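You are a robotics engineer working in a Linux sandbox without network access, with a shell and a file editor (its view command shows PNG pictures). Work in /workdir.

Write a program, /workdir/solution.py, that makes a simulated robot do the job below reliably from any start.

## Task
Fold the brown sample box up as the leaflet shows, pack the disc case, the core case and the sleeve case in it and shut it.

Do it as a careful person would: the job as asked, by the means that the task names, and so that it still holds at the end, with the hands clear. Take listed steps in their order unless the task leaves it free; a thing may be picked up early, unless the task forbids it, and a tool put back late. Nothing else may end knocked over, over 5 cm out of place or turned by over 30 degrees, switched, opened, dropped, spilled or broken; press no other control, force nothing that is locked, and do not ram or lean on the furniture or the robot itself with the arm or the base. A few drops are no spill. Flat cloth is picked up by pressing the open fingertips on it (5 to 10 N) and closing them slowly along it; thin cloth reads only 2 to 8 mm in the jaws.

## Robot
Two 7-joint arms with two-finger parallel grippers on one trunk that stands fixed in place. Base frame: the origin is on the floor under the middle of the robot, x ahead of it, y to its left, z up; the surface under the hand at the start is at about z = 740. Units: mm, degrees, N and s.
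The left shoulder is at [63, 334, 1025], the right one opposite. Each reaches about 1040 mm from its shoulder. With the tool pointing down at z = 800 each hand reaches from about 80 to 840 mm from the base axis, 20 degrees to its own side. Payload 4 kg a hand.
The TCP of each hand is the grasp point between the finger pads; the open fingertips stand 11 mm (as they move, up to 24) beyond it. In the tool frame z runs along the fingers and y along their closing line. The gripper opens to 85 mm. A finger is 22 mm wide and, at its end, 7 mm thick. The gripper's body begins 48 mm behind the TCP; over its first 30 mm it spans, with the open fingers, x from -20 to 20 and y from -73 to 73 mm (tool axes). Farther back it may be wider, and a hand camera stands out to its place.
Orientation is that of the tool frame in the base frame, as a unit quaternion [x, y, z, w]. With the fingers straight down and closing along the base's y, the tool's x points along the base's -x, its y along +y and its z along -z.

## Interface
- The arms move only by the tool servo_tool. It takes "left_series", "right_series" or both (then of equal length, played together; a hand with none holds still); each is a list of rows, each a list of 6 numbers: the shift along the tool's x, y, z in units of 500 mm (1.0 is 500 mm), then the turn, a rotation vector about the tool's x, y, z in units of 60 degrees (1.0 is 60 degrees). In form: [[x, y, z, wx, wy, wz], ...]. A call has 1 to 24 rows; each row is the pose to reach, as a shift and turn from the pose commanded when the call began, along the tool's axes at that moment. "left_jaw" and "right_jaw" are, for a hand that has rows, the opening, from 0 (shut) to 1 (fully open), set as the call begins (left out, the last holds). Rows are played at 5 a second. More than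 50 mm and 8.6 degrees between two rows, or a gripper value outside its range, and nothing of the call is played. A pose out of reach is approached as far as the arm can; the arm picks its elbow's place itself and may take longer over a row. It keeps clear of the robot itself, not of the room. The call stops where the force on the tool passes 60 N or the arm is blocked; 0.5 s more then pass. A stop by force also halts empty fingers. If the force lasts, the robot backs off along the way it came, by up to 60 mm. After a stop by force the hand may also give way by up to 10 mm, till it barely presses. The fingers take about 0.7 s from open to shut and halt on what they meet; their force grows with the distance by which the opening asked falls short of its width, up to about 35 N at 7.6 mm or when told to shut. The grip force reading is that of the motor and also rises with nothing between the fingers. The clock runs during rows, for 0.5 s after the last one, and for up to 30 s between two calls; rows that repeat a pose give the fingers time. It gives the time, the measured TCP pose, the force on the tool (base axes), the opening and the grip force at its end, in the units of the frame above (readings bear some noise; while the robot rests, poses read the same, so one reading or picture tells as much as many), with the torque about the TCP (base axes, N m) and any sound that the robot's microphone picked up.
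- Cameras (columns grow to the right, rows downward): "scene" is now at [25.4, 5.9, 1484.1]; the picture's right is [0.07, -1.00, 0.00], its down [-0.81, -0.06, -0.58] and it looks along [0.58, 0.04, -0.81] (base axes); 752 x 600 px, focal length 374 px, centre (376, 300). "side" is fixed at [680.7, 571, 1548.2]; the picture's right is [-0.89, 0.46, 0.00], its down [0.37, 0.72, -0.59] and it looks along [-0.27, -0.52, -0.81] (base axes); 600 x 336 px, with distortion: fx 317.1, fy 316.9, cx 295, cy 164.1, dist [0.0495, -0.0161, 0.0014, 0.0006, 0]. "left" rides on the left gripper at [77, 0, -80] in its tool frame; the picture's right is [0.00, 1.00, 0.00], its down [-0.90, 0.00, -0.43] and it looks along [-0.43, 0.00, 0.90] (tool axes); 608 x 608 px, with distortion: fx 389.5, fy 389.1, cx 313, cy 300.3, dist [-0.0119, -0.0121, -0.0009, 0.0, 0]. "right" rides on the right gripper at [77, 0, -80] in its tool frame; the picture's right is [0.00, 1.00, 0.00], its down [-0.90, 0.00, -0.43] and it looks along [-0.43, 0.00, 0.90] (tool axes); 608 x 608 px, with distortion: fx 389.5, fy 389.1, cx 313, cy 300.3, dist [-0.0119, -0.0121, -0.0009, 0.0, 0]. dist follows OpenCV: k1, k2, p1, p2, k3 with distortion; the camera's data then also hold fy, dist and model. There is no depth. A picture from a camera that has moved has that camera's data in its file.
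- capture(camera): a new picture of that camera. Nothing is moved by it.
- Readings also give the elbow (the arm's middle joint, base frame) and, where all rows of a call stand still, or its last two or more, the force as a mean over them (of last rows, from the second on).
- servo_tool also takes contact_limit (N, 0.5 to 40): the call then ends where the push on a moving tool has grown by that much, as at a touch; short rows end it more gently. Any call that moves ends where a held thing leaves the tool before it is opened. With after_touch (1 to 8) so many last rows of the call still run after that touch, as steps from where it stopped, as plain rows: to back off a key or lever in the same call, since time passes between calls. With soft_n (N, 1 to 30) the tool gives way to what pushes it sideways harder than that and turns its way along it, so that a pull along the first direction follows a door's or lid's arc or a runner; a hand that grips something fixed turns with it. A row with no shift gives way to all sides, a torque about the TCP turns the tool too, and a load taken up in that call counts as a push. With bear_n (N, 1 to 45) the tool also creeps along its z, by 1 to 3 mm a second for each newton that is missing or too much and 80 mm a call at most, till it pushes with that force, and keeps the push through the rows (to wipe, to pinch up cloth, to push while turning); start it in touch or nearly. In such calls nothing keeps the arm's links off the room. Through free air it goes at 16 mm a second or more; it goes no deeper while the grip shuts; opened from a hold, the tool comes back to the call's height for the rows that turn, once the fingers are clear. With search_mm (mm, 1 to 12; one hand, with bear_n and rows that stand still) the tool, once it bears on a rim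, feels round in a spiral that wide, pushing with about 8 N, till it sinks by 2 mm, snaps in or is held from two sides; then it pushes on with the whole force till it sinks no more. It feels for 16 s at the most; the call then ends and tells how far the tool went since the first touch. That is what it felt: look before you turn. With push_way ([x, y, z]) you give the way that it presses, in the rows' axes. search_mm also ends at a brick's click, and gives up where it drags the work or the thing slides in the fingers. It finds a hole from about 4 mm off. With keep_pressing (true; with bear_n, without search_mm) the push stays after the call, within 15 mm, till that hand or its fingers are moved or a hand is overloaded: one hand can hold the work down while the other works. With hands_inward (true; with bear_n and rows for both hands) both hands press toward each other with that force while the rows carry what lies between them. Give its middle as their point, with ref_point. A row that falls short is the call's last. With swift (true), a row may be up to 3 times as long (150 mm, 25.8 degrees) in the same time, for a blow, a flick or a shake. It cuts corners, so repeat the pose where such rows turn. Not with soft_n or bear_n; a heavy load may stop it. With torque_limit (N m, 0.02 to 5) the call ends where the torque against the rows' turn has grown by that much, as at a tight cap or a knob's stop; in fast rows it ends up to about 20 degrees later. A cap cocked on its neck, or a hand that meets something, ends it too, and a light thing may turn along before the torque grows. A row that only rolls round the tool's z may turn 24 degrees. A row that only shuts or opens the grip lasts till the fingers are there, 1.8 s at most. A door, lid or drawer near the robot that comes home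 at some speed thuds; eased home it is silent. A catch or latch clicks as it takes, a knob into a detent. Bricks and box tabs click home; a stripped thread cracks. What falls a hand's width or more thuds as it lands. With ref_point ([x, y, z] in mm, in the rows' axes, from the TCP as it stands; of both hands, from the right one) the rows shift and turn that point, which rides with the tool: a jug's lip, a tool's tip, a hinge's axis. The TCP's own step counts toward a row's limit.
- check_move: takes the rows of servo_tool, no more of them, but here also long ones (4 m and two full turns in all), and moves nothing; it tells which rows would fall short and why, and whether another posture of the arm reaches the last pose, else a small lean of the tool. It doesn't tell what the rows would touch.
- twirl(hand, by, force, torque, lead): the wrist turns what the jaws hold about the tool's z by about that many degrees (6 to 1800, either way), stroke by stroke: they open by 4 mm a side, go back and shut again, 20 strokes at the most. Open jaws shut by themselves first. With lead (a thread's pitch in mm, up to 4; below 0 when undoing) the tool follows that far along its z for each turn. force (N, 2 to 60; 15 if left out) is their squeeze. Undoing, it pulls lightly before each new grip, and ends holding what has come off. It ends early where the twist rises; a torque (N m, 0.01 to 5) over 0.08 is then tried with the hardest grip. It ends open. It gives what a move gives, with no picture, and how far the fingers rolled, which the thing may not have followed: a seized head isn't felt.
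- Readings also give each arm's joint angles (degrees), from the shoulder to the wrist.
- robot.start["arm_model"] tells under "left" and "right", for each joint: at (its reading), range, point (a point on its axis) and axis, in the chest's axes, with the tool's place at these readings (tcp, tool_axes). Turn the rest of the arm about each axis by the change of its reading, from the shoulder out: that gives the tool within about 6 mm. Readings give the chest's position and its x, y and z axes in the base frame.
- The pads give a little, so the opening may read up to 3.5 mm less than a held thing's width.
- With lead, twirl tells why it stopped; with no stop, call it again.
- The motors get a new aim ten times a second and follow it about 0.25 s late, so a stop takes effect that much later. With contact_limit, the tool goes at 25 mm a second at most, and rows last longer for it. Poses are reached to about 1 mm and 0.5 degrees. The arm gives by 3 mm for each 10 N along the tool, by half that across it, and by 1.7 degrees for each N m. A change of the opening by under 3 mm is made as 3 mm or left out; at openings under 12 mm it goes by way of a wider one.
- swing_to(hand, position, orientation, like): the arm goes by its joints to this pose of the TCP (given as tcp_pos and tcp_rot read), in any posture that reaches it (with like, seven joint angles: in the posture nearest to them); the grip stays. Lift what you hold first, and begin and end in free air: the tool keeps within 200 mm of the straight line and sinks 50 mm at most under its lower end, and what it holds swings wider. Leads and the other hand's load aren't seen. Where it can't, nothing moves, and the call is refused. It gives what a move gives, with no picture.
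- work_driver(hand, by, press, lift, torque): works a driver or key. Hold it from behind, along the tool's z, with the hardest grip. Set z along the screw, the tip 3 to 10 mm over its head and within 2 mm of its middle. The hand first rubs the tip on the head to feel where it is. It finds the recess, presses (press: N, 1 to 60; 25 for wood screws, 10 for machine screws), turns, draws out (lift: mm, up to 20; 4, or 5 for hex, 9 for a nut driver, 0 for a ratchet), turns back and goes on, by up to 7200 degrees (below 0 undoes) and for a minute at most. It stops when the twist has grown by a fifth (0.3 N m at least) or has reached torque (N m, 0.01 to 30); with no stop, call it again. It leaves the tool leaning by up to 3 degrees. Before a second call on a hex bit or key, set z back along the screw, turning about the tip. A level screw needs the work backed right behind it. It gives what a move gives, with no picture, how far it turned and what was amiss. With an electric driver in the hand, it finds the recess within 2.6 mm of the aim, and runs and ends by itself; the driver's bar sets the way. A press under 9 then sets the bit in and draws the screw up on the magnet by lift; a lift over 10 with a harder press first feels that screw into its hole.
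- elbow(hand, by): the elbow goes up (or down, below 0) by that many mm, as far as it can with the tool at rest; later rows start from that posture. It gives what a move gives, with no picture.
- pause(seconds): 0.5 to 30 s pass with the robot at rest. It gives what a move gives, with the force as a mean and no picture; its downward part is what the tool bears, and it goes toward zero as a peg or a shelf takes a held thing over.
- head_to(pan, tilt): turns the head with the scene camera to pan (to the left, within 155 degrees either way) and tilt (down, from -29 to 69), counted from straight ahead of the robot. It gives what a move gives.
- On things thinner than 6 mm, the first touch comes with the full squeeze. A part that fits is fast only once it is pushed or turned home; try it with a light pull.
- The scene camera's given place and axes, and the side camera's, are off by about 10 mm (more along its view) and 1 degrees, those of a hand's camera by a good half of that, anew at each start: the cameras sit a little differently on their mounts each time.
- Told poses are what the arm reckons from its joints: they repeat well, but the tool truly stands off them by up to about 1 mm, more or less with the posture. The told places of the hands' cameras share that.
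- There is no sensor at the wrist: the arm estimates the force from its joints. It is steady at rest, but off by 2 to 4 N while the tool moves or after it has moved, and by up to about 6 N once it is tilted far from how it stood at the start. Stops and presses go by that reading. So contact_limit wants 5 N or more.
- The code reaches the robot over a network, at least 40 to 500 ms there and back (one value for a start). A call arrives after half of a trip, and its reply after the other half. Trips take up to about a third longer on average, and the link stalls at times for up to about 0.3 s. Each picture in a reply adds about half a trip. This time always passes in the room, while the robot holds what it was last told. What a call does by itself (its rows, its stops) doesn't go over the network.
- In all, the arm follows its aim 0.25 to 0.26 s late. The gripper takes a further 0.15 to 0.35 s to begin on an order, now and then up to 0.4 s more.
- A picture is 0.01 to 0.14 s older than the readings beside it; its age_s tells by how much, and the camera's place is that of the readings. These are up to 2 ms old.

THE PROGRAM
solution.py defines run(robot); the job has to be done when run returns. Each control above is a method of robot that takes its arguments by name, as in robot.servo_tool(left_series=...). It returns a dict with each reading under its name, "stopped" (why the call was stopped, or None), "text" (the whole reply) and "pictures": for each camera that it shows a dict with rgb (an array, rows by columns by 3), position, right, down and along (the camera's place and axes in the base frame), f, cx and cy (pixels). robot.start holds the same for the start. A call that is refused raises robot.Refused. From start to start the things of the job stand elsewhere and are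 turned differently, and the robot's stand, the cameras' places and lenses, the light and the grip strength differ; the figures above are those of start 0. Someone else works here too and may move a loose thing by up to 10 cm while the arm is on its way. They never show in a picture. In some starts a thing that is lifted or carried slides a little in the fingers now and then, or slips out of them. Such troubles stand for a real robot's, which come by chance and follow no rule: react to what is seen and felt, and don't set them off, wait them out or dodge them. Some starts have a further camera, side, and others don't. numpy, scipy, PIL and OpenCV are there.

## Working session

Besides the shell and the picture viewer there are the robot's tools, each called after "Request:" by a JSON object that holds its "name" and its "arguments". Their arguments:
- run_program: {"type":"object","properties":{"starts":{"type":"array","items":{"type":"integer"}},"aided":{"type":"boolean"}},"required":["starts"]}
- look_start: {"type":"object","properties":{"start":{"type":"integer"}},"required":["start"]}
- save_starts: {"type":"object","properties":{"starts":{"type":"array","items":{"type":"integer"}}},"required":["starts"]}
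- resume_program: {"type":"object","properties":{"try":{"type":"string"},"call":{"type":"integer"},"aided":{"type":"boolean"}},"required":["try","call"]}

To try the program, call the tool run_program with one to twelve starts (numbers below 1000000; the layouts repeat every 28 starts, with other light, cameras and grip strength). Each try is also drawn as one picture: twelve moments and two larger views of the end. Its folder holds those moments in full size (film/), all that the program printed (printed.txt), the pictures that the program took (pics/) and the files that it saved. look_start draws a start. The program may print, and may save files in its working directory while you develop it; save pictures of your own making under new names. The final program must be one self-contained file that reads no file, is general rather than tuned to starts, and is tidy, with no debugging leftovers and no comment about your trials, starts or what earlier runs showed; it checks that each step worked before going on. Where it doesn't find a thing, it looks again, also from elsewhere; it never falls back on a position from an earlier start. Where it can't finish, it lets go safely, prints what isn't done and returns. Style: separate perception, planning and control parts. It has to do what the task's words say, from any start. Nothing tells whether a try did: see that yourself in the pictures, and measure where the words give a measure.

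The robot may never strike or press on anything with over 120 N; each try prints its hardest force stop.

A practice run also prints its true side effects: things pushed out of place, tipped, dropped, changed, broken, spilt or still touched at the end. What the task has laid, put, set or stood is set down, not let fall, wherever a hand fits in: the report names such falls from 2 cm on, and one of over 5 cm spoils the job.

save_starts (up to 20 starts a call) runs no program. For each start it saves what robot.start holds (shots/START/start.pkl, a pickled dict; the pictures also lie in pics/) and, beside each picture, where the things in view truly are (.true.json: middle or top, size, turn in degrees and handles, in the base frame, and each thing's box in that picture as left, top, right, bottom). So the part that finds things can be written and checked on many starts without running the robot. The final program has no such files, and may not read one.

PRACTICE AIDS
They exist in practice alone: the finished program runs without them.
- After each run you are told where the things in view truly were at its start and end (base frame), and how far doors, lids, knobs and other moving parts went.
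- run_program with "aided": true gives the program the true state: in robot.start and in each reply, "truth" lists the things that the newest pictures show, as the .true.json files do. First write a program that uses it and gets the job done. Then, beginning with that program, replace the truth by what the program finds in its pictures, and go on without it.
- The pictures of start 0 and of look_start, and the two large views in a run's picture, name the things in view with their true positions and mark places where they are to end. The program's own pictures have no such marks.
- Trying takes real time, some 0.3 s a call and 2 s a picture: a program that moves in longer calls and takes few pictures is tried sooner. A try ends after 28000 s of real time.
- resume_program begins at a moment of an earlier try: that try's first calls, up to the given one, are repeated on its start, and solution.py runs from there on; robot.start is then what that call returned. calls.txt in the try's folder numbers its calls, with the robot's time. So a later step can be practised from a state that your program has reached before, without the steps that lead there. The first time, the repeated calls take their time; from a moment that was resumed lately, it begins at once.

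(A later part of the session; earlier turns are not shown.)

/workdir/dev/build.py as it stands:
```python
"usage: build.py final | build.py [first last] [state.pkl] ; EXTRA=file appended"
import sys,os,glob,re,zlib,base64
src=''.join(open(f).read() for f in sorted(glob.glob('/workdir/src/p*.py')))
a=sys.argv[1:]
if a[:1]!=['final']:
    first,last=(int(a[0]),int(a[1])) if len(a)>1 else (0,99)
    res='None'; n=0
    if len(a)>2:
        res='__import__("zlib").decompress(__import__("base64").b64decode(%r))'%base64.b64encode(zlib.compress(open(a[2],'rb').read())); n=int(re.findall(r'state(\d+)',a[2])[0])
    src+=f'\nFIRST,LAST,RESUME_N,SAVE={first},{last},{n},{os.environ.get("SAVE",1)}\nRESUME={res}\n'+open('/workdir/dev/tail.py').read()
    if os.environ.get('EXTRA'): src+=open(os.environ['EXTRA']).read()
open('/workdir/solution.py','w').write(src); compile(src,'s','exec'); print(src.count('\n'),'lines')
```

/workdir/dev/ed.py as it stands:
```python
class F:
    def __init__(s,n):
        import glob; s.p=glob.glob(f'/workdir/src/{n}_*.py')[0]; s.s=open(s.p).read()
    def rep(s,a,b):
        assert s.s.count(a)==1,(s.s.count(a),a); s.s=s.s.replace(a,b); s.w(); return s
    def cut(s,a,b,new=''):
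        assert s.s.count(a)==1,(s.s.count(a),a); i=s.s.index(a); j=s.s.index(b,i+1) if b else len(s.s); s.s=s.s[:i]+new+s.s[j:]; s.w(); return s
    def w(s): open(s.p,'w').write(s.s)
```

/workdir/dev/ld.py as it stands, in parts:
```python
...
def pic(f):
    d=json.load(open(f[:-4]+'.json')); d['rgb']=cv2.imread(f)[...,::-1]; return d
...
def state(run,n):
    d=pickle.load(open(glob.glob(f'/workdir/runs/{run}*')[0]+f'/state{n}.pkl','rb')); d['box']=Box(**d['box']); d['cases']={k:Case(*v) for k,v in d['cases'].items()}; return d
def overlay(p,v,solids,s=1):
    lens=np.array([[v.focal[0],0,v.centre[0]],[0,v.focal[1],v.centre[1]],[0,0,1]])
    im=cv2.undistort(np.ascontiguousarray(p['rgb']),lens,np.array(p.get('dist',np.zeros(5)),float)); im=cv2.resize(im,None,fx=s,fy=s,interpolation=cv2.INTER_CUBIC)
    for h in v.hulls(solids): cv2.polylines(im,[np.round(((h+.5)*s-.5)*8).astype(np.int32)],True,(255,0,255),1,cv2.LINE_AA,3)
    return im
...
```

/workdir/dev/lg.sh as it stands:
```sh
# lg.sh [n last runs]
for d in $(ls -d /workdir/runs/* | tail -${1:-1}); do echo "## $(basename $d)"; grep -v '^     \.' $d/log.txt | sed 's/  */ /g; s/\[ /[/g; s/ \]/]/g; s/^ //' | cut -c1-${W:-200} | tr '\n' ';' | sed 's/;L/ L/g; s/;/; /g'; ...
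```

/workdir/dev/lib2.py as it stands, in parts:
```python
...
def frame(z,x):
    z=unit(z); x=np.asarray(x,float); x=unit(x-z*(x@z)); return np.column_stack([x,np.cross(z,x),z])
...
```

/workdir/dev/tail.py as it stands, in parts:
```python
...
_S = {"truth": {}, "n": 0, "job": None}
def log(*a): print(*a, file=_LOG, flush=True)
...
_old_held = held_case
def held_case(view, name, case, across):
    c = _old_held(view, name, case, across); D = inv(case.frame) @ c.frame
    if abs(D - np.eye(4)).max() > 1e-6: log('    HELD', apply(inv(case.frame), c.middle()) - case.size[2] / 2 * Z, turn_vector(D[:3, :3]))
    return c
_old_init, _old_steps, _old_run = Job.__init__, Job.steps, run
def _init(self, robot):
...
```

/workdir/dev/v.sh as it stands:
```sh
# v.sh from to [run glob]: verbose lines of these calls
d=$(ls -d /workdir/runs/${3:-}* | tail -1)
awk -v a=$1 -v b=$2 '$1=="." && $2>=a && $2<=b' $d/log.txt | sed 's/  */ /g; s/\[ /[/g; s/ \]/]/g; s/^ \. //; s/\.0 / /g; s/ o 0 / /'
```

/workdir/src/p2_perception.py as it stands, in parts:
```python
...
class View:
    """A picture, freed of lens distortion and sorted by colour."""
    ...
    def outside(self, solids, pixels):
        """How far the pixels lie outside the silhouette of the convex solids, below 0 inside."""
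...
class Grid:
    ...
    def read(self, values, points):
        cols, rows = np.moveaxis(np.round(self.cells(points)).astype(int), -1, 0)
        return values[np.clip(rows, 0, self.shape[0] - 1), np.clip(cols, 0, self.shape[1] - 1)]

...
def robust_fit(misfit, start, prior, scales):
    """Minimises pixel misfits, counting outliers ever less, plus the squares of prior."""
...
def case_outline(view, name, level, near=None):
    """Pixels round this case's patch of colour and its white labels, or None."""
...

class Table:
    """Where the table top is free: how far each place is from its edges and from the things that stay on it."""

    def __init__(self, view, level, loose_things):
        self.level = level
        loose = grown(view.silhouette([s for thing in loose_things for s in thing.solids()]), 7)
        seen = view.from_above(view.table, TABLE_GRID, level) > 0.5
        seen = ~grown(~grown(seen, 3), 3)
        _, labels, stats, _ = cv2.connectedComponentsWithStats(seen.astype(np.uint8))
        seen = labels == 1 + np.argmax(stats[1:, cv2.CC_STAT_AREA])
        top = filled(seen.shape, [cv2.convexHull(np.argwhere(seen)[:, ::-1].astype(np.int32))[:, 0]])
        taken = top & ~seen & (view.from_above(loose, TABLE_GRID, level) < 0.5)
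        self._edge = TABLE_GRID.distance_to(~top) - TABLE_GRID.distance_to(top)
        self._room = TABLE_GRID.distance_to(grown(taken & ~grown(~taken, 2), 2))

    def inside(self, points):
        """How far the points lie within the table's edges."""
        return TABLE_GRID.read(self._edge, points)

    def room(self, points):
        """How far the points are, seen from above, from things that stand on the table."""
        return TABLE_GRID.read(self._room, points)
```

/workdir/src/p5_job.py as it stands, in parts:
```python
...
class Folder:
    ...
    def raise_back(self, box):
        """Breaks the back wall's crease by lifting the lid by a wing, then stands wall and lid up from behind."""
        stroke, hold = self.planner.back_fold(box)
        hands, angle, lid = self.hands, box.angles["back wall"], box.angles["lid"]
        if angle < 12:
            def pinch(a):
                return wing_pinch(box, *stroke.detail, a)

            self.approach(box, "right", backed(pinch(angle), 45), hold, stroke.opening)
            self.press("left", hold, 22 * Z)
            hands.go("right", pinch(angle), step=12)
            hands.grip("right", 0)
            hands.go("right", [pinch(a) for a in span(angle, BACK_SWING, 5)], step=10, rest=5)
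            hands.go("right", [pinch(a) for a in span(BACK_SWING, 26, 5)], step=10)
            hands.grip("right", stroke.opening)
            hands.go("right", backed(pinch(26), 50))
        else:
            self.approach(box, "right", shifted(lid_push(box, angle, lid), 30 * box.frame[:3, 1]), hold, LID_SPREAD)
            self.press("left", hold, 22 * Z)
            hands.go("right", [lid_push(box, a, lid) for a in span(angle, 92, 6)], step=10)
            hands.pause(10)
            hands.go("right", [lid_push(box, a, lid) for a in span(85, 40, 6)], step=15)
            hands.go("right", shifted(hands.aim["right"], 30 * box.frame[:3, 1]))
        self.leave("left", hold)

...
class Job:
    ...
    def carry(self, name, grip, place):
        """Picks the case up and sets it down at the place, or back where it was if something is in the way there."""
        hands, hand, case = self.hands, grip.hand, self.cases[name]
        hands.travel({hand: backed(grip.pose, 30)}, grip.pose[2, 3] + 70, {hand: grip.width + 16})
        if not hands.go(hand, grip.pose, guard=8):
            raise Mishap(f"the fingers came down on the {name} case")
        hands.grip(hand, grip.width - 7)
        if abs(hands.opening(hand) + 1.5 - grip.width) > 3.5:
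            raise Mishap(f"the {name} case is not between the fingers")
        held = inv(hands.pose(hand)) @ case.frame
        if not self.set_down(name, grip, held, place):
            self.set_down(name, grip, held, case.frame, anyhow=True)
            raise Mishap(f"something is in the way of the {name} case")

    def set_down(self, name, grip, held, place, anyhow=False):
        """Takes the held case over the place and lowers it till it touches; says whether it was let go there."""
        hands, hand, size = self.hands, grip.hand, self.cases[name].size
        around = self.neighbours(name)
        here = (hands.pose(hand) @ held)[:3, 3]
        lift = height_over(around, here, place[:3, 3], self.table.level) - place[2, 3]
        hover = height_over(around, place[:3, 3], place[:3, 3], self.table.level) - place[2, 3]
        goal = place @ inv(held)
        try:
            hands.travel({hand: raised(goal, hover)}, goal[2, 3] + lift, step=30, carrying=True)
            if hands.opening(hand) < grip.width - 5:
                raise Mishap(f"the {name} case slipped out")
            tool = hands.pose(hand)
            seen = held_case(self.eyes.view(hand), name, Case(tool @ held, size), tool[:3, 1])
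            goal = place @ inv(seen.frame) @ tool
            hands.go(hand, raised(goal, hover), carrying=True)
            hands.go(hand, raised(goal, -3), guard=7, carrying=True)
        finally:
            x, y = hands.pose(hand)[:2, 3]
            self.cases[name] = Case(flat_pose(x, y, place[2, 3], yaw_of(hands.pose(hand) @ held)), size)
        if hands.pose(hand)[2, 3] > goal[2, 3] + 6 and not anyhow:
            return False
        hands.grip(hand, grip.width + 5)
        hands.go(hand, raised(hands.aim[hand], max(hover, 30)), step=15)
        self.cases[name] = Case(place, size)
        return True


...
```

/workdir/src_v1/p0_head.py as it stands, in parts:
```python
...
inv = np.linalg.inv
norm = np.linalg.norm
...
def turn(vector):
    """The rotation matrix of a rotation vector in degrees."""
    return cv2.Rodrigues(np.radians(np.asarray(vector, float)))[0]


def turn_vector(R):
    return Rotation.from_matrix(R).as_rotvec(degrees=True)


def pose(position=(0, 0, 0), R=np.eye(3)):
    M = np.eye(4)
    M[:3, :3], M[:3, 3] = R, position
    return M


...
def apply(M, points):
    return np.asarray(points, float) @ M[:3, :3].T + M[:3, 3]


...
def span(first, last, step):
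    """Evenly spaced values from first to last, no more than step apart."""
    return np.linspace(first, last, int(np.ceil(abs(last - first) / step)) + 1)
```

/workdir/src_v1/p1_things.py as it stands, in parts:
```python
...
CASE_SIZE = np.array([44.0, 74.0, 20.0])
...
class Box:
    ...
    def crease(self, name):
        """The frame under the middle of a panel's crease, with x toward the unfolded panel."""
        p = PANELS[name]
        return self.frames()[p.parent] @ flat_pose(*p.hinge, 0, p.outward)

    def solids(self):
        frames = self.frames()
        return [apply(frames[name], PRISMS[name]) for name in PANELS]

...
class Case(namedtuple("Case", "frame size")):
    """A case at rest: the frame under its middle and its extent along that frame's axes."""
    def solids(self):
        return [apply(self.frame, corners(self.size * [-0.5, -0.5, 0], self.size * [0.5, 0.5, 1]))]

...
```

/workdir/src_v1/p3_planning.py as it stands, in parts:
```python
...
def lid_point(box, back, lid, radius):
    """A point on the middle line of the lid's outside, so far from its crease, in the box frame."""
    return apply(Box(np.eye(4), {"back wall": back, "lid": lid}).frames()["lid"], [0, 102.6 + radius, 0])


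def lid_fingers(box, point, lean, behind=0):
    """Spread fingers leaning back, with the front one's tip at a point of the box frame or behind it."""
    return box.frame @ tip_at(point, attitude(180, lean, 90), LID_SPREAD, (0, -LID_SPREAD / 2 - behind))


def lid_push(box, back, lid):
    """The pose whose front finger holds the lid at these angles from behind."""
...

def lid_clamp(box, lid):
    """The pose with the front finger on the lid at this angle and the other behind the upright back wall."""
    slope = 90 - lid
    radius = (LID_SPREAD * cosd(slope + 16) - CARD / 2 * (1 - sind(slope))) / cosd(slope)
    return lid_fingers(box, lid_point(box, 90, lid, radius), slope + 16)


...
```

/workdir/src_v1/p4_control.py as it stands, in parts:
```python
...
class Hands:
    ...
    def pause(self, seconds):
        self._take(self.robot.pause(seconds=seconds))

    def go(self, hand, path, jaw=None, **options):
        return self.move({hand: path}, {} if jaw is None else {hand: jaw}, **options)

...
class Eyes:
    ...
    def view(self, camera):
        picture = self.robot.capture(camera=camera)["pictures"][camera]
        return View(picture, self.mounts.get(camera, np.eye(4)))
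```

```bash
cd /workdir && python3 - <<'E'
exec(open('/workdir/dev/ed.py').read())
F('p2').cut("def held_case(","class Table:",'''def held_case(view, name, case, tool):
    """The case's frame in the tool's, as seen between the fingers, where it may have slid or tipped; or None."""
    outline = case_outline(view, name, case.frame[2, 3] + case.size[2] - CASE_SIZE[2], case.middle())
    if outline is None:
        return None
    middle = apply(inv(tool), case.middle())

    def slid(v):
        return pose(middle + v[0] * X + v[1] * Z, turn(v[2] * Y)) @ pose(-middle) @ inv(tool) @ case.frame

    def misfit(v):
        return view.outside(Case(tool @ slid(v), case.size).solids(), outline)

    return slid(robust_fit(misfit, np.zeros(3), lambda v: v * 0.3, (20, 3)))


''')
f=F('p5')
f.rep('''        held = inv(hands.pose(hand)) @ case.frame
        if not self.set_down(name, grip, held, place):
            self.set_down(name, grip, held, case.frame, anyhow=True)
''','''        held = inv(hands.pose(hand)) @ case.frame
        first = held_case(self.eyes.view(hand), name, case, hands.pose(hand))
        if not self.set_down(name, grip, held, first, place):
            self.set_down(name, grip, held, first, case.frame, anyhow=True)
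''')
f.rep("def set_down(self, name, grip, held, place, anyhow=False):","def set_down(self, name, grip, held, first, place, anyhow=False):")
f.rep('''            seen = held_case(self.eyes.view(hand), name, Case(tool @ held, size), tool[:3, 1])
            goal = place @ inv(seen.frame) @ tool
''','''            now = held_case(self.eyes.view(hand), name, Case(tool @ held, size), tool)
            if first is not None and now is not None:
                held = now @ inv(first) @ held
                goal = place @ inv(held)
''')
f.rep("goal[2, 3] + 6 and not anyhow","goal[2, 3] + 11 and not anyhow")
f.rep('''            hands.go("right", [lid_push(box, a, lid) for a in span(angle, 92, 6)], step=10)
            hands.pause(10)
            hands.go("right", [lid_push(box, a, lid) for a in span(85, 40, 6)], step=15)
''','''            hands.go("right", [lid_push(box, a, lid) for a in span(angle, 85, 6)] + [back_push(box)], step=10)
            hands.pause(6)
            hands.go("right", [lid_push(box, a, lid) for a in span(80, 40, 6)], step=15)
''')
F('p3').rep('''def lid_clamp(''','''def back_push(box):
    """The pose whose front finger holds the back wall upright, just above the lid's crease."""
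    return lid_fingers(box, lid_point(box, 91, 0, 14), 40, 6)


def lid_clamp(''')
s=open('dev/tail.py').read()
i=s.index("def held_case(view, name, case, across):"); j=s.index("_old_init, _old_steps")
s=s[:i]+'''def held_case(view, name, case, tool):
    c = _old_held(view, name, case, tool); _S['hn'] = _S.get('hn', 0)
    import sys
    if sys._getframe(1).f_code.co_name == 'carry': _S['h1'] = c
    elif c is None or _S['h1'] is None: log('HELD none')
    else:
        D = c @ inv(_S['h1']); m = apply(inv(tool), case.middle()); d = apply(D, m) - m; a = turn_vector(D[:3, :3])[1]
        if norm(d) > 1.5 or abs(a) > 2: log('HELD', d, '%.0f' % a)
    return c
'''+s[j:]
open('dev/tail.py','w').write(s)
E
python3 dev/build.py
```

```text
1771 lines
```

Request:
{"name": "run_program", "arguments": {"starts": [0,3,6,16], "aided": true}}

```text
start 0: the program ran to its end; ended at 204 s after 116 calls; force stops 0; side effects: none; picture: runs/043_start0/film.png
truly, at the start (base frame, mm): brown sample box middle [555.0, 137.0, 741.0], turned 159.0 degrees; disc case middle [445.0, 342.0, 750.0], turned 67.0 degrees; brown sample box inside top [554.0, 135.0, 743.0], turned 159.0 degrees; core case middle [683.0, 338.0, 750.0], turned 27.0 degrees; sleeve case middle [471.0, -199.0, 750.0], turned -52.0 degrees; brown sample box lid flap middle [471.0, -79.0, 741.0], turned to 0.0 degrees (shut 90.0, open 0.0); brown sample box left lid wing middle [601.0, -54.0, 741.0], turned to 0.0 degrees (shut 90.0, open 0.0); brown sample box lid middle [498.0, -12.0, 741.0], turned to -0.0 degrees (shut 90.0, open 0.0); brown sample box left back ear middle [639.0, 17.0, 741.0], turned to 0.0 degrees (shut 90.0, open 0.0); brown sample box back wall middle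 [525.0, 60.0, 741.0], turned to -0.0 degrees (shut 90.0, open 0.0); brown sample box right lid wing middle [392.0, 27.0, 741.0], turned to 0.0 degrees (shut 90.0, open 0.0); brown sample box right front ear middle [472.0, 259.0, 741.0], turned to -0.0 degrees (shut 90.0, open 0.0); brown sample box inner wall middle [602.0, 258.0, 741.0], turned to 0.0 degrees (shut 90.0, open 0.0); brown sample box left side middle [669.0, 93.0, 741.0], turned to 0.0 degrees (shut 90.0, open 0.0); brown sample box wall top middle [593.0, 236.0, 741.0], turned to -0.0 degrees (shut 90.0, open 0.0); brown sample box right back ear middle [412.0, 105.0, 741.0], turned to 0.0 degrees (shut 90.0, open 0.0)
truly, at the end (base frame, mm): brown sample box middle [555.0, 137.0, 741.0], turned 159.0 degrees; disc case middle [430.0, 367.0, 750.0], turned 68.0 degrees; brown sample box inside top [554.0, 136.0, 743.0], turned 159.0 degrees; core case middle [683.0, 338.0, 750.0], turned 27.0 degrees; sleeve case middle [524.0, -287.0, 750.0], turned -52.0 degrees
truly, parts that move: brown sample box lid flap turns from 90 (shut) to 0 (open) degrees: 0 at the start, 0 to 0 on the way, -0 at the end; brown sample box left lid wing turns from 90 (shut) to 0 (open) degrees: 0 at the start, 0 to 0 on the way, -0 at the end; brown sample box lid turns from 90 (shut) to 0 (open) degrees: -0 at the start, -0 to -0 on the way, -0 at the end; brown sample box left back ear turns from 90 (shut) to 0 (open) degrees: 0 at the start, 0 to 0.1 on the way, 0.1 at the end; brown sample box back wall turns from 90 (shut) to 0 (open) degrees: -0 at the start, -0 to -0 on the way, 0 at the end; brown sample box right lid wing turns from 90 (shut) to 0 (open) degrees: 0 at the start, 0 to 0 on the way, -0 at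 the end; brown sample box right front ear turns from 90 (shut) to 0 (open) degrees: -0 at the start, -0 to -0 on the way, -0 at the end; brown sample box inner wall turns from 90 (shut) to 0 (open) degrees: 0 at the start, 0 to 0 on the way, -0 at the end
Stopped, because stopped in row 11 (right hand): the arm was blocked; the commanded pose is now the measured one. Not done: raising the sides; folding the ears in; closing the front wall; creasing the wings and the flap; raising the back wall; packing the disc case; packing the core case; packing the sleeve case; shutting the lid.

start 3: the program ran to its end; ended at 756 s after 365 calls; force stops 0; side effects: none; picture: runs/043_start3/film.png
truly, at the start (base frame, mm): brown sample box middle [622.0, 48.0, 741.0], turned 88.0 degrees; disc case middle [379.0, 374.0, 750.0], turned 71.0 degrees; brown sample box inside top [620.0, 48.0, 743.0], turned 88.0 degrees; core case middle [607.0, 267.0, 750.0], turned 144.0 degrees; sleeve case middle [391.0, -277.0, 750.0], turned 142.0 degrees; brown sample box left back ear middle [537.0, -71.0, 741.0], turned to 0.0 degrees (shut 90.0, open 0.0); brown sample box left lid wing middle [457.0, -59.0, 741.0], turned to 0.0 degrees (shut 90.0, open 0.0); brown sample box left side middle [618.0, -74.0, 741.0], turned to 0.0 degrees (shut 90.0, open 0.0); brown sample box back wall middle [540.0, 51.0, 741.0], turned to -0.0 degrees (shut 90.0, open 0.0); brown sample box left front ear middle [702.0, -77.0, 741.0], turned to -0.0 degrees (shut 90.0, open 0.0); brown sample box lid middle [463.0, 53.0, 741.0], turned to -0.0 degrees (shut 90.0, open 0.0); brown sample box right lid wing middle [464.0, 165.0, 741.0], turned to 0.0 degrees (shut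 90.0, open 0.0); brown sample box right back ear middle [544.0, 172.0, 741.0], turned to 0.0 degrees (shut 90.0, open 0.0); brown sample box lid flap middle [390.0, 55.0, 741.0], turned to 0.0 degrees (shut 90.0, open 0.0); brown sample box front wall middle [704.0, 45.0, 741.0], turned to -0.0 degrees (shut 90.0, open 0.0); brown sample box wall top middle [728.0, 45.0, 741.0], turned to -0.0 degrees (shut 90.0, open 0.0)
truly, at the end (base frame, mm): brown sample box middle [469.0, 56.0, 741.0], turned -179.0 degrees; disc case middle [526.0, 51.0, 753.0], turned 0.0 degrees; brown sample box inside top [469.0, 54.0, 743.0], turned -179.0 degrees; core case middle [604.0, 290.0, 750.0], turned 143.0 degrees; sleeve case middle [391.0, -277.0, 750.0], turned 142.0 degrees
truly, parts that move: brown sample box left back ear turns from 90 (shut) to 0 (open) degrees: 0 at the start, -18.6 to 158.7 on the way, 82.5 at the end; brown sample box left lid wing turns from 90 (shut) to 0 (open) degrees: 0 at the start, 0 to 172 on the way, 95.6 at the end; brown sample box left side turns from 90 (shut) to 0 (open) degrees: 0 at the start, 0 to 142.5 on the way, 88.6 at the end; brown sample box back wall turns from 90 (shut) to 0 (open) degrees: -0 at the start, -0.2 to 66.9 on the way, 23.3 at the end; brown sample box left front ear turns from 90 (shut) to 0 (open) degrees: -0 at the start, -18.6 to 156 on the way, 89.5 at the end; brown sample box lid turns from 90 (shut) to 0 (open) degrees: -0 at the start, -2.4 to 46 on the way, 26.5 at the end; brown sample box right lid wing turns from 90 (shut) to 0 (open) degrees: 0 at the start, 0 to 172 on the way, 87.1 at the end; brown sample box right back ear turns from 90 (shut) to 0 (open) degrees: 0 at the start, -25.9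 to 157.5 on the way, 82 at the end
Stopped, because something is in the way of the core case. Not done: packing the core case; packing the sleeve case; shutting the lid.

start 6: the program ran to its end; ended at 776 s after 327 calls; force stops 1, the hardest at 60 N; side effects: none; picture: runs/043_start6/film.png
truly, at the start (base frame, mm): brown sample box middle [348.0, 76.0, 741.0], turned -14.0 degrees; disc case middle [456.0, 408.0, 750.0], turned 172.0 degrees; brown sample box inside top [349.0, 78.0, 743.0], turned -14.0 degrees; core case middle [285.0, 386.0, 750.0], turned -11.0 degrees; sleeve case middle [279.0, -160.0, 750.0], turned -61.0 degrees; brown sample box front wall middle [329.0, -4.0, 741.0], turned to -0.0 degrees (shut 90.0, open 0.0); brown sample box wall top middle [323.0, -27.0, 741.0], turned to -0.0 degrees (shut 90.0, open 0.0); brown sample box right side middle [467.0, 47.0, 741.0], turned to 0.0 degrees (shut 90.0, open 0.0); brown sample box right front ear middle [447.0, -35.0, 741.0], turned to -0.0 degrees (shut 90.0, open 0.0); brown sample box inner wall middle [317.0, -50.0, 741.0], turned to 0.0 degrees (shut 90.0, open 0.0); brown sample box back wall middle [368.0, 156.0, 741.0], turned to -0.0 degrees (shut 90.0, open 0.0); brown sample box right back ear middle [486.0, 126.0, 741.0], turned to 0.0 degrees (shut 90.0, open 0.0); brown sample box left side middle [230.0, 105.0, 741.0], turned to 0.0 degrees (shut 90.0, open 0.0); brown sample box left front ear middle [210.0, 23.0, 741.0], turned to -0.0 degrees (shut 90.0, open 0.0); brown sample box left back ear middle [249.0, 184.0, 741.0], turned to 0.0 degrees (shut 90.0, open 0.0); brown sample box lid middle [386.0, 231.0, 741.0], turned to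 -0.0 degrees (shut 90.0, open 0.0)
truly, at the end (base frame, mm): brown sample box middle [367.0, 148.0, 741.0], turned 176.0 degrees; disc case middle [427.0, 159.0, 753.0], turned 176.0 degrees; brown sample box inside top [367.0, 146.0, 743.0], turned 176.0 degrees; core case middle [366.0, 138.0, 753.0], turned -4.0 degrees; sleeve case middle [311.0, 168.0, 753.0], turned -4.0 degrees; brown sample box wall top middle [371.0, 207.0, 783.0], turned to 74.3 degrees (shut 90.0, open 0.0)
truly, parts that move: brown sample box front wall turns from 90 (shut) to 0 (open) degrees: -0 at the start, -0.1 to 90.6 on the way, 89.5 at the end; brown sample box wall top turns from 90 (shut) to 0 (open) degrees: -0 at the start, -0 to 86.9 on the way, 74.3 at the end; brown sample box right side turns from 90 (shut) to 0 (open) degrees: 0 at the start, 0 to 144.3 on the way, 88.1 at the end; brown sample box right front ear turns from 90 (shut) to 0 (open) degrees: -0 at the start, -23.5 to 157.3 on the way, 89.6 at the end; brown sample box inner wall turns from 90 (shut) to 0 (open) degrees: 0 at the start, 0 to 135.7 on the way, 104.4 at the end; brown sample box back wall turns from 90 (shut) to 0 (open) degrees: -0 at the start, -0.4 to 50 on the way, 23.5 at the end; brown sample box right back ear turns from 90 (shut) to 0 (open) degrees: 0 at the start, -23.5 to 159 on the way, 138 at the end; brown sample box left side turns from 90 (shut) to 0 (open) degrees: 0 at the start, 0 to 144.5 on the way, 88.1 at the end
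Stopped, because stopped in row 17 (left hand): the force on the tool passed its limit at 60 N (the readings are from after the stop); the commanded pose is now the measured one. Not done: shutting the lid.

start 16: the program ran to its end; ended at 675 s after 317 calls; force stops 0; side effects: none; picture: runs/043_start16/film.png
truly, at the start (base frame, mm): brown sample box middle [382.0, -20.0, 741.0], turned 164.0 degrees; disc case middle [292.0, 299.0, 750.0], turned 129.0 degrees; brown sample box inside top [381.0, -21.0, 743.0], turned 164.0 degrees; core case middle [474.0, 217.0, 750.0], turned 109.0 degrees; sleeve case middle [370.0, -326.0, 750.0], turned -88.0 degrees; brown sample box left back ear middle [477.0, -131.0, 741.0], turned to 0.0 degrees (shut 90.0, open 0.0); brown sample box left lid wing middle [446.0, -206.0, 741.0], turned to 0.0 degrees (shut 90.0, open 0.0); brown sample box left side middle [499.0, -53.0, 741.0], turned to 0.0 degrees (shut 90.0, open 0.0); brown sample box lid middle [339.0, -173.0, 741.0], turned to -0.0 degrees (shut 90.0, open 0.0); brown sample box back wall middle [359.0, -99.0, 741.0], turned to -0.0 degrees (shut 90.0, open 0.0); brown sample box lid flap middle [319.0, -243.0, 741.0], turned to 0.0 degrees (shut 90.0, open 0.0); brown sample box left front ear middle [522.0, 28.0, 741.0], turned to -0.0 degrees (shut 90.0, open 0.0); leaflet middle [693.0, 65.0, 873.0], turned -77.0 degrees; brown sample box inner wall middle [417.0, 105.0, 741.0], turned to 0.0 degrees (shut 90.0, open 0.0); brown sample box wall top middle [411.0, 82.0, 741.0], turned to -0.0 degrees (shut 90.0, open 0.0); brown sample box front wall middle [404.0, 59.0, 741.0], turned to -0.0 degrees (shut 90.0, open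 0.0)
truly, at the end (base frame, mm): brown sample box middle [368.0, 45.0, 741.0], turned 180.0 degrees; disc case middle [427.0, 60.0, 753.0], turned 0.0 degrees; brown sample box inside top [368.0, 43.0, 743.0], turned 180.0 degrees; core case middle [367.0, 39.0, 753.0], turned 0.0 degrees; sleeve case middle [312.0, 61.0, 753.0], turned 180.0 degrees
truly, parts that move: brown sample box left back ear turns from 90 (shut) to 0 (open) degrees: 0 at the start, -20.8 to 158.2 on the way, 125.1 at the end; brown sample box left lid wing turns from 90 (shut) to 0 (open) degrees: 0 at the start, 0 to 172 on the way, 97.7 at the end; brown sample box left side turns from 90 (shut) to 0 (open) degrees: 0 at the start, 0 to 143.3 on the way, 88 at the end; brown sample box lid turns from 90 (shut) to 0 (open) degrees: -0 at the start, -0.1 to 137.1 on the way, 82.3 at the end; brown sample box back wall turns from 90 (shut) to 0 (open) degrees: -0 at the start, -0.3 to 63 on the way, 23 at the end; brown sample box lid flap turns from 90 (shut) to 0 (open) degrees: 0 at the start, 0 to 99.5 on the way, 48.9 at the end; brown sample box left front ear turns from 90 (shut) to 0 (open) degrees: -0 at the start, -20.8 to 156.4 on the way, 89.8 at the end; brown sample box inner wall turns from 90 (shut) to 0 (open) degrees: 0 at the start, 0 to 135.9 on the way, 104.6 at the end
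Stopped, because the lid caught on something. Not done: shutting the lid.
```

```bash
cd /workdir; W=130 bash dev/lg.sh 4
```

```text
## 043_start0
goal [470. 55. 740.1] 180; S13 box[555 137]159 d[444 341] c[681 337] s[471 -200]; >carry disc l44 c0.0 [428 368]; HELD [3. -0. -7.4] -11; MISHAP 29 carry something is in the way of the disc case L36; >carry disc l44 c0.0 [428 368]; HELD [1.8 -0. -4.2] -10 L51 d[429 366]; >carry sleeve r44 c0.0 [524 -288] L66 s[524 -287]; >l:RS c0.0,0.2,1.2; !68 press/fold_panel stop 11 (right hand): the arm was blocked; MISHAP 68 fold_panel stopped in row 11 (right hand): the arm was blocked;  the commanded pose is now the measured one L75; >l:RS c0.0,0.2,1.2; !77 press/fold_panel stop 11 (right hand): the arm was blocked; MISHAP 77 fold_panel stopped in row 11 (right hand): the arm was blocked;  the commanded pose is now the measured one L84; >l:RS c0.0,0.2,1.2; !86 press/fold_panel stop 11 (right hand): the arm was blocked; MISHAP 86 fold_panel stopped in row 11 (right hand): the arm was blocked;  the commanded pose is now the measured one L93; >l:RS c0.0,0.2,1.2; !95 press/fold_panel stop 11 (right hand): the arm was blocked; MISHAP 95 fold_panel stopped in row 11 (right hand): the arm was blocked;  the commanded pose is now the measured one L102; >l:RS c0.0,0.2,1.2; !104 press/fold_panel stop 11 (right hand): the arm was blocked; MISHAP 104 fold_panel stopped in row 11 (right hand): the arm was blocked;  the commanded pose is now the measured one L111 LS9; END n=116 t=204 r116; 
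## 043_start16
goal [365. 35. 740.1] 180; S13 box[381 -21]164 d[292 297] c[473 215] s[368 -327]; >carry core l44 c0.5 [492 384] L28 c[492 384]; >carry sleeve r44 c0.0 [364 -368] L43 s[365 -368]; >r:RS L57 RS86; >slide; l c0.0 L66 box[365 34]-180 RS86; >r:LS c1.3,0.0,0.6 L82 LS85; >ears; >l: c1.3,0.1,0.3 L94 RS80 LS80 RF82 LF82; >ears; >r: L106 RS83 LS82 RB83 LB82; >l:IN L120 IN79/76; >close_front; !136 press/_seat_tabs heard: click, click | stop 7 (left hand): the held thing left the tool L143 FW89 IN99/93; >l:RW L159 RW98; >r:LW L175 LW96; >r:FL c0.1,0.3,2.1 L188 ag0.89 FL52/49; >raise_back; >r:LW L200 BW20; >raise_back; >r:LW L211 BW60/20 LID7/62; >carry disc r74 c0.1 [421 30] L226 BW60/20 LID7/62 d[422 26]; >carry core l74 c0.0 [366 29]; HELD [0.9 0. 0.4] -2 L242 BW60/20 LID7/62 c[366 29]; >carry sleeve r74 c0.0 [311 30] L258 BW60/20 LID7/62 s[311 30]; >close_lid; !267 _gently/close_lid stop 7 (right hand): the force on the tool changed by as much as was asked; MISHAP 267 close_lid the lid caught on something L274 BW68/20 LID8/79 FL52/49 dE26 sE24; >close_lid; !278 _gently/close_lid stop 13 (right hand): the force on the tool changed by as much as was asked; MISHAP 278 close_lid the lid caught on something L285 BW66/19 LID11/80 FL52/49 dE28 sE25; >close_lid; !289 _gently/close_lid stop 13 (right hand): the force on the tool changed by as much as was asked; MISHAP 289 close_lid the lid caught on something L296 ERR[-0.8 -2.1]-0.4 BW61/18 LID17/80 FL52/49 dE28 sE25; >close_lid; !305 _gently/close_lid stop 8 (right hand): the force on the tool changed by as much as was asked; MISHAP 305 close_lid the lid caught on something L312 box[368 44]180 BW61 LID22/82 FL52/49 dE34 cE8 sE31; END n=317 t=675 r457; 
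## 043_start3
goal [470. 55. 740.3] 180; S13 box[622 47]88 ag0.72 d[380 372] c[598 262] cE10 s[388 -276]; >carry core l44 c0.0 [604 288] L28 c[604 288]; >l:RS L42 ag0.82 RS75/86; >slide; l c0.9 L51 box[469 57]-180 ag0.84 RS76; >r:RS L62 RS87 RF0/-12; >l:LS L78 ag0.76 LS85 RF0/-12; >ears; >l: L90 RS84 LS82 RF82 LF82; >ears; >r: L102 RS84 LS81 RB83 LB82; >l:IN L116 IN82/76; >close_front; !132 press/_seat_tabs heard: click, click | stop 8 (left hand): the held thing left the tool L139 ag0.82 FW90 IN99/94; >l:RW L155 RW99; >r:LW L171 LW96; >r:FL c0.1,0.1,2.1 L184 FL53/50; >raise_back; >r:LW L196 BW23; >raise_back; >r:LW L207 BW39/23 LID7/27 RW99/87; >carry disc l74 c0.0 [524 51]; HELD [-0.5 0. 4.4] -2 L222 BW39/23 LID7/27 RW99/87 d[524 51]; >carry core l74 c0.0 [469 51]; HELD [7.3 0. -9.8] -47; MISHAP 238 carry something is in the way of the core case L245 BW39/23 LID7/27 RW99/87; >carry core l74 c0.0 [469 51]; HELD [8.2 -0. -11.3] -46; MISHAP 261 carry something is in the way of the core case L268 BW39/23 LID7/27 RW99/87; >carry core l74 c0.0 [469 51]; HELD [8.9 -0. -10.8] -45; HELD [-0.3 -0. 1.1] -2; MISHAP 284 carry something is in the way of the core case L291 BW39/23 LID7/27 RW99/87; >carry core l74 c0.0 [469 51]; HELD [8.8 -0. -6.] -47; HELD [0.1 0. 6.3] -1; MISHAP 307 carry something is in the way of the core case L314 BW39/23 LID7/26 RW99/87; >carry core l74 c0.0 [469 51]; HELD [7.6 0. -9.] -47; MISHAP 330 carry something is in the way of the core case L337 BW39/23 LID7/26 RW99/87; >carry core l74 c0.0 [469 51]; HELD [7.9 0. -10.1] -47; HELD [0.2 -0. 1.] -3; MISHAP 353 carry something is in the way of the core case L360 BW39/23 LID7/26 RW99/87; END n=365 t=756 r460; 
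## 043_start6
goal [365. 105. 740.3] 176; S13 box[348 75]-14 d[456 406] c[285 385] s[278 -160]; >carry core l74 c0.2 [332 448]; HELD [0.9 0. -0.1] 3 L28 c[331 446]; >carry sleeve l44 c0.0 [316 -240] L43 s[314 -241]; >r:LS c0.9,0.0,0.0 L58 LS86; >slide; r c0.9 L68 box[364 104]176 LS86; >r:RS L84 RS86; >ears; >l: c6.4,0.0,0.5 L96 RS83 LS83 RF82 LF82; >ears; >r: L110 RS83 LS83 RB83 LB82; >l:IN L124 IN81/76; >close_front; !140 press/_seat_tabs stop 8 (left hand): the held thing left the tool; !141 press/_seat_tabs heard: click, click L147 FW89 IN99/93; >l:RW L163 RW99; >l:LW c2.6,0.0,0.0 L179 LW96; >r:FL c0.4,0.1,2.1 L192 FL52/48; >raise_back; >r:RW L204 BW18 LID6/8; >raise_back; >r:RW L215 BW43 LID20/57; >carry disc l74 c0.0 [418 96] L230 LID20/57 d[418 97]; >carry core l74 c0.0 [363 100] L245 LID20/57 c[362 100]; >carry sleeve l74 c0.0 [308 104]; HELD [-2.3 0. -0.2] 4 L261 LID20/57 s[308 104]; >close_lid; !274 level_lid/close_lid stop 5 (right hand): the held thing left the tool L278 box[364 116]176 ag0.84 BW17 LID74 FL18/48 dE30 c[362 109] sE31; >close_lid; !291 level_lid/close_lid stop 4 (right hand): the held thing left the tool L295 box[365 127]176 ag0.76 BW14 LID79/76 FL25/48 dE42 c[363 119] sE43; >close_lid; !298 close_lid/action stop 17 (left hand): the force on the tool passed its limit at 60 N (the readings are from after the stop); MISHAP 298 close_lid stopped in row 17 (left hand): the force on the tool passed its limit at 60 N (the readings are from after th L305 box[366 135]176 ag0.88 BW17 LID77 FL19/48 dE52 sE51; >close_lid; !318 level_lid/close_lid stop 4 (right hand): the held thing left the tool L322 box[367 148]176 ag0.89 BW18 LID75 FL15/48 dE63 c[364 137] sE64; END n=327 t=776 r485; 
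```

```bash
cd /workdir && bash dev/v.sh 197 204 043_start3 | cut -c1-150;  bash dev/v.sh 201 208 043_start16 | cut -c1-150; bash dev/v.sh 205 212 043_start6 | cut -c1-150; grep -n "raise_back" runs/041_start21/log.txt | tail -7 | sed 's/  */ /g' | cut -c1-150
```

```text
197 461.8 travel/approach r tip [0.5 258.1 15.7] e [0.4 1.6 1.] F [0 -1 8] o 61.2 q [-14 48 -3 113 -57 46 62]
197 461.8 travel/approach l tip [48.5 -4.8 23.8] e [-0.9 0.3 -0.6] F [0 -1 2] q [78 41 35 128 -8 -1 -46]
198 463.8 press/raise_back l tip [40.8 -5.6 7.7] e [-2.7 2.2 11.7] F [3 -3 26] q [74 43 32 128 -7 -4 -46]
199 469.7 raise_back/action r tip [-3.5 101.6 93.1] e [-3.4 3.5 5.2] F [1 7 11] o 63.7 q [3 38 -8 112 -63 41 44]
200 471.6 raise_back/action r tip [-1.5 87.9 31.7] e [-1.4 1.8 2.3] F [2 5 9] o 62.3 q [2 47 -12 113 -70 34 54]
202 481.6 raise_back/action r tip [-0.1 204.3 53.9] e [-0.1 0.6 -0.5] F [1 0 6] o 60.7 q [-8 43 -4 114 -59 45 56]
203 482.5 raise_back/action r tip [0.7 232.8 53.7] e [0.8 -1. -0.7] F [1 -3 2] o 60.7 q [-11 43 -3 114 -56 47 57]
204 483.9 leave/raise_back l tip [49.6 -5.3 25.] e [0.1 -0.3 0.6] F [0 -1 1] q [78 40 35 128 -8 -1 -45]
201 431.4 travel/approach r tip [1.5 259.2 13.3] e [1.3 1.5 1.6] F [-1 2 6] o 61.6 q [-7 46 18 131 -71 53 89]
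201 431.4 travel/approach l tip [49. -5.9 23.1] e [-0.5 -0.7 -1.2] F [-1 2 3] q [96 40 34 134 68 5 -137]
202 435.8 press/raise_back l tip [40.8 -4.8 7.] e [-1.2 0.6 9.5] F [0 2 22] q [50 42 -26 132 95 43 -160]
203 441.7 raise_back/action r tip [-1.7 95.1 100.8] e [-1.6 -1. 3.5] F [-1 5 8] o 65.5 q [16 30 10 132 -80 46 63]
204 443.7 raise_back/action r tip [-0.4 85.1 30.7] e [-0.3 -1.2 1.4] F [0 2 4] o 63.3 q [17 42 7 133 -96 44 82]
206 453.6 raise_back/action r tip [0.2 198.5 57.6] e [0.2 -1.7 -1.3] F [-1 0 0] o 60.8 q [2 37 15 134 -73 51 79]
207 454.4 raise_back/action r tip [0.4 228.3 58.] e [0.5 -1.9 -0.9] F [-1 0 -1] o 60.8 q [-2 38 17 133 -69 53 80]
208 455.8 leave/raise_back l tip [50.3 -5. 24.3] e [1. -0. -0.1] F [-3 2 0] q [51 39 -27 132 90 43 -157]
205 489.5 travel/approach r tip [0.4 253.4 20.] e [0.5 -3.1 5.4] F [0 -4 17] o 58.5 q [-4 44 4 140 -92 42 96]
205 489.5 travel/approach l tip [-50.1 -4.1 24.7] e [-0.7 0.7 0.3] F [-1 -2 -1] q [-4 72 -64 80 41 84 -57]
206 491.4 press/raise_back l tip [-40.8 -5. 7.6] e [-2.5 3.7 12.8] F [-2 3 24] q [-5 73 -64 82 43 81 -58]
207 497 raise_back/action r tip [-0.1 90.2 101.] e [-0.1 0.1 3.1] F [0 6 4] o 67.3 q [18 30 -8 131 -95 31 61]
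208 499.6 raise_back/action r tip [-1.4 87.9 43.] e [-1.2 2.5 12.9] F [5 14 24] o 76.8 q [20 42 -4 134 -114 39 86]
210 509.9 raise_back/action r tip [0.1 194.5 65.8] e [0.2 0.3 0.4] F [2 1 1] o 60 q [3 34 -2 139 -91 39 80]
211 511 raise_back/action r tip [0.6 223.7 65.9] e [0.6 -0.6 0.5] F [0 0 2] o 60 q [-1 34 0 140 -86 40 80]
212 512.6 leave/raise_back l tip [-49.6 -5.2 24.9] e [-0.1 -0.1 0.6] F [-1 0 -1] q [-4 71 -64 80 41 84 -57]
113: . 203 528.1 leave/raise_back l tip [49.5 -4.9 24.8] e [-0. 0.2 0.4] F [-1 0 -2] o 0.0 q [ 69 36 10 132 94 18 26]
119: > 207 raise_back
123: . 209 545.8 press/raise_back l tip [-40.1 -5. 7.6] e [-2.5 1.9 12.1] F [ 1 -2 24] o 0.0 q [ 15 43 -2 114 -63 29 -49]
124: . 210 550.3 raise_back/action r tip [ -0.4 94.3 107.9] e [-0.4 0.2 -0.3] F [-4 2 2] o 60.0 q [ -31 57 -70 119 -140 -22 127]
125: . 212 557.0 raise_back/action r tip [ 0.2 206.1 51.6] e [0.2 0.1 0.3] F [-2 -1 0] o 60.0 q [ -48 67 -69 122 -135 -28 140]
126: . 213 558.1 raise_back/action r tip [ 0.2 236.3 51.5] e [0.2 0.3 0.2] F [-2 1 2] o 60.0 q [ -53 69 -71 121 -135 -32 144]
127: . 214 559.8 leave/raise_back l tip [-40.6 -13.9 25.3] e [-0.5 0.5 0.8] F [ 1 -1 -1] o 0.0 q [ 15 41 0 114 -61 31 -51]
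```

```bash
cd /workdir && ls runs/043_start0/pics | grep png | sed -n 12,24p | tr '\n' ' '; ls runs/043_start3/pics | grep png | sed -n 42,56p | tr '\n' ' '; bash dev/v.sh 14 29 043_start0 | cut -c1-140;  bash dev/v.sh 67 68 043_start0 | cut -c1-140
```

```text
019_left.png 024_left.png 026_left.png 031_left.png 043_left.png 044_right.png 047_left.png 052_left.png 055_left.png 063_left.png 064_right.png 066_right.png 071_right.png 245_right.png 247_left.png 252_left.png 254_left.png 260_left.png 261_right.png 263_left.png 267_left.png 270_left.png 274_left.png 284_left.png 285_right.png 288_left.png 292_left.png 294_left.png 14 31.1 travel/find_grip l tip [176.9 -150.5 117.4] e [0.1 0.8 -0.3] F [-2 -2 3] o 60 q [20 24 30 114 -16 46 41]
14 31.1 travel/find_grip r tip [-41. 709. 304.4] e [0.4 0.3 -1.8] F [0 -1 1] q [-12 6 28 97 -3 78 16]
16 33 travel/carry l tip [177.4 -152. 32.] e [0.4 -0.1 -0.7] F [0 -1 1] o 60 q [16 34 25 118 -25 33 48]
17 34.9 carry/park l tip [176.5 -152.1 3.] e [-0.3 -0.2 0.3] F [0 -2 3] o 60 q [12 38 20 119 -28 28 51]
18 37 grip/carry l tip [176.3 -152.1 3.4] e [-0.4 -0.2 0.7] F [0 -2 3] o 43.9 q [12 38 20 119 -28 28 51]
20 38.9 travel/set_down l tip [200.4 -171.2 21.7] e [-0.1 -0.5 0.3] F [0 0 2] o 43.9 q [9 34 21 121 -25 29 54]
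22 40.5 set_down/carry l tip [200.3 -170.2 14.4] e [-0.5 0.7 0.5] F [0 0 0] o 43.9 q [-11 32 1 131 -38 10 70]
23 41.7 set_down/carry l tip [200.6 -170.8 10.1] e [-0.2 0.1 17.2] F [1 -1 3] o 43.9 q [-12 33 0 131 -38 9 71]
24 43.3 travel/set_down l tip [176. -151.8 21.6] e [-0.2 0.2 0.2] F [-1 -1 1] o 43.9 q [14 35 22 119 -26 30 51]
26 44.6 set_down/carry l tip [176.3 -151.7 21.1] e [-0.1 0.3 -0.3] F [-1 -1 1] o 43.9 q [14 36 23 118 -26 31 50]
27 46.4 set_down/carry l tip [176.7 -152. 3.9] e [0.4 0. 3.5] F [0 -1 2] o 43.9 q [13 38 20 119 -28 28 51]
28 48.3 grip/set_down l tip [176.7 -152. 3.9] e [0. 0. 0.] F [0 -1 2] o 49.2 q [13 38 20 119 -28 28 51]
29 49.6 set_down/carry l tip [176.7 -152.8 34.4] e [0.1 -0.7 0.5] F [-2 -1 2] o 49.2 q [15 34 24 118 -24 33 49]
67 108.3 travel/approach l tip [160.1 -0.9 20.2] e [1. -0.9 0.2] F [-1 -1 1] q [33 34 16 121 -19 28 19]
67 108.3 travel/approach r tip [-53.4 7.8 23.6] e [-1.7 1. -0.7] F [1 -1 3] q [26 67 1 47 -31 68 -80]
68 111.8 press/fold_panel r tip [-44.8 0.1 8.5] e [-15.1 -9.1 37.6] F [0 1 5] q [27 68 0 48 -31 65 -80]
```

```bash
cd /workdir && cat > dev/t8.py <<'E'
exec(open('dev/ld.py').read())
ims=[]
for run,n,name,fs in (('043_start0',13,'disc',['024_left','026_left','031_left']),('043_start3',222,'core',['267_left','270_left','274_left'])):
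    st=state(run,n); row=[]
    for f in fs:
        p=pic(f'runs/{run}/pics/{f}.png'); v=View(p,st['mounts']['left'])
        im=overlay(p,v,[]); m=v.cases[name]; im[m]=im[m]*0.5+np.array([127,0,127]); im[v.white]=im[v.white]*0.6+np.array([0,100,0])
        o=case_outline(v,name,v.pose[2,3]-125)
        if o is not None:
            for q in o: cv2.circle(im,tuple(np.round(q).astype(int)),1,(255,255,0),-1)
        row.append(im[150:608,60:560])
    ims.append(np.hstack(row))
cv2.imwrite('pics/m.png',np.vstack(ims)[...,::-1])
E
python3 dev/t8.py
```

```text
(no output)
```

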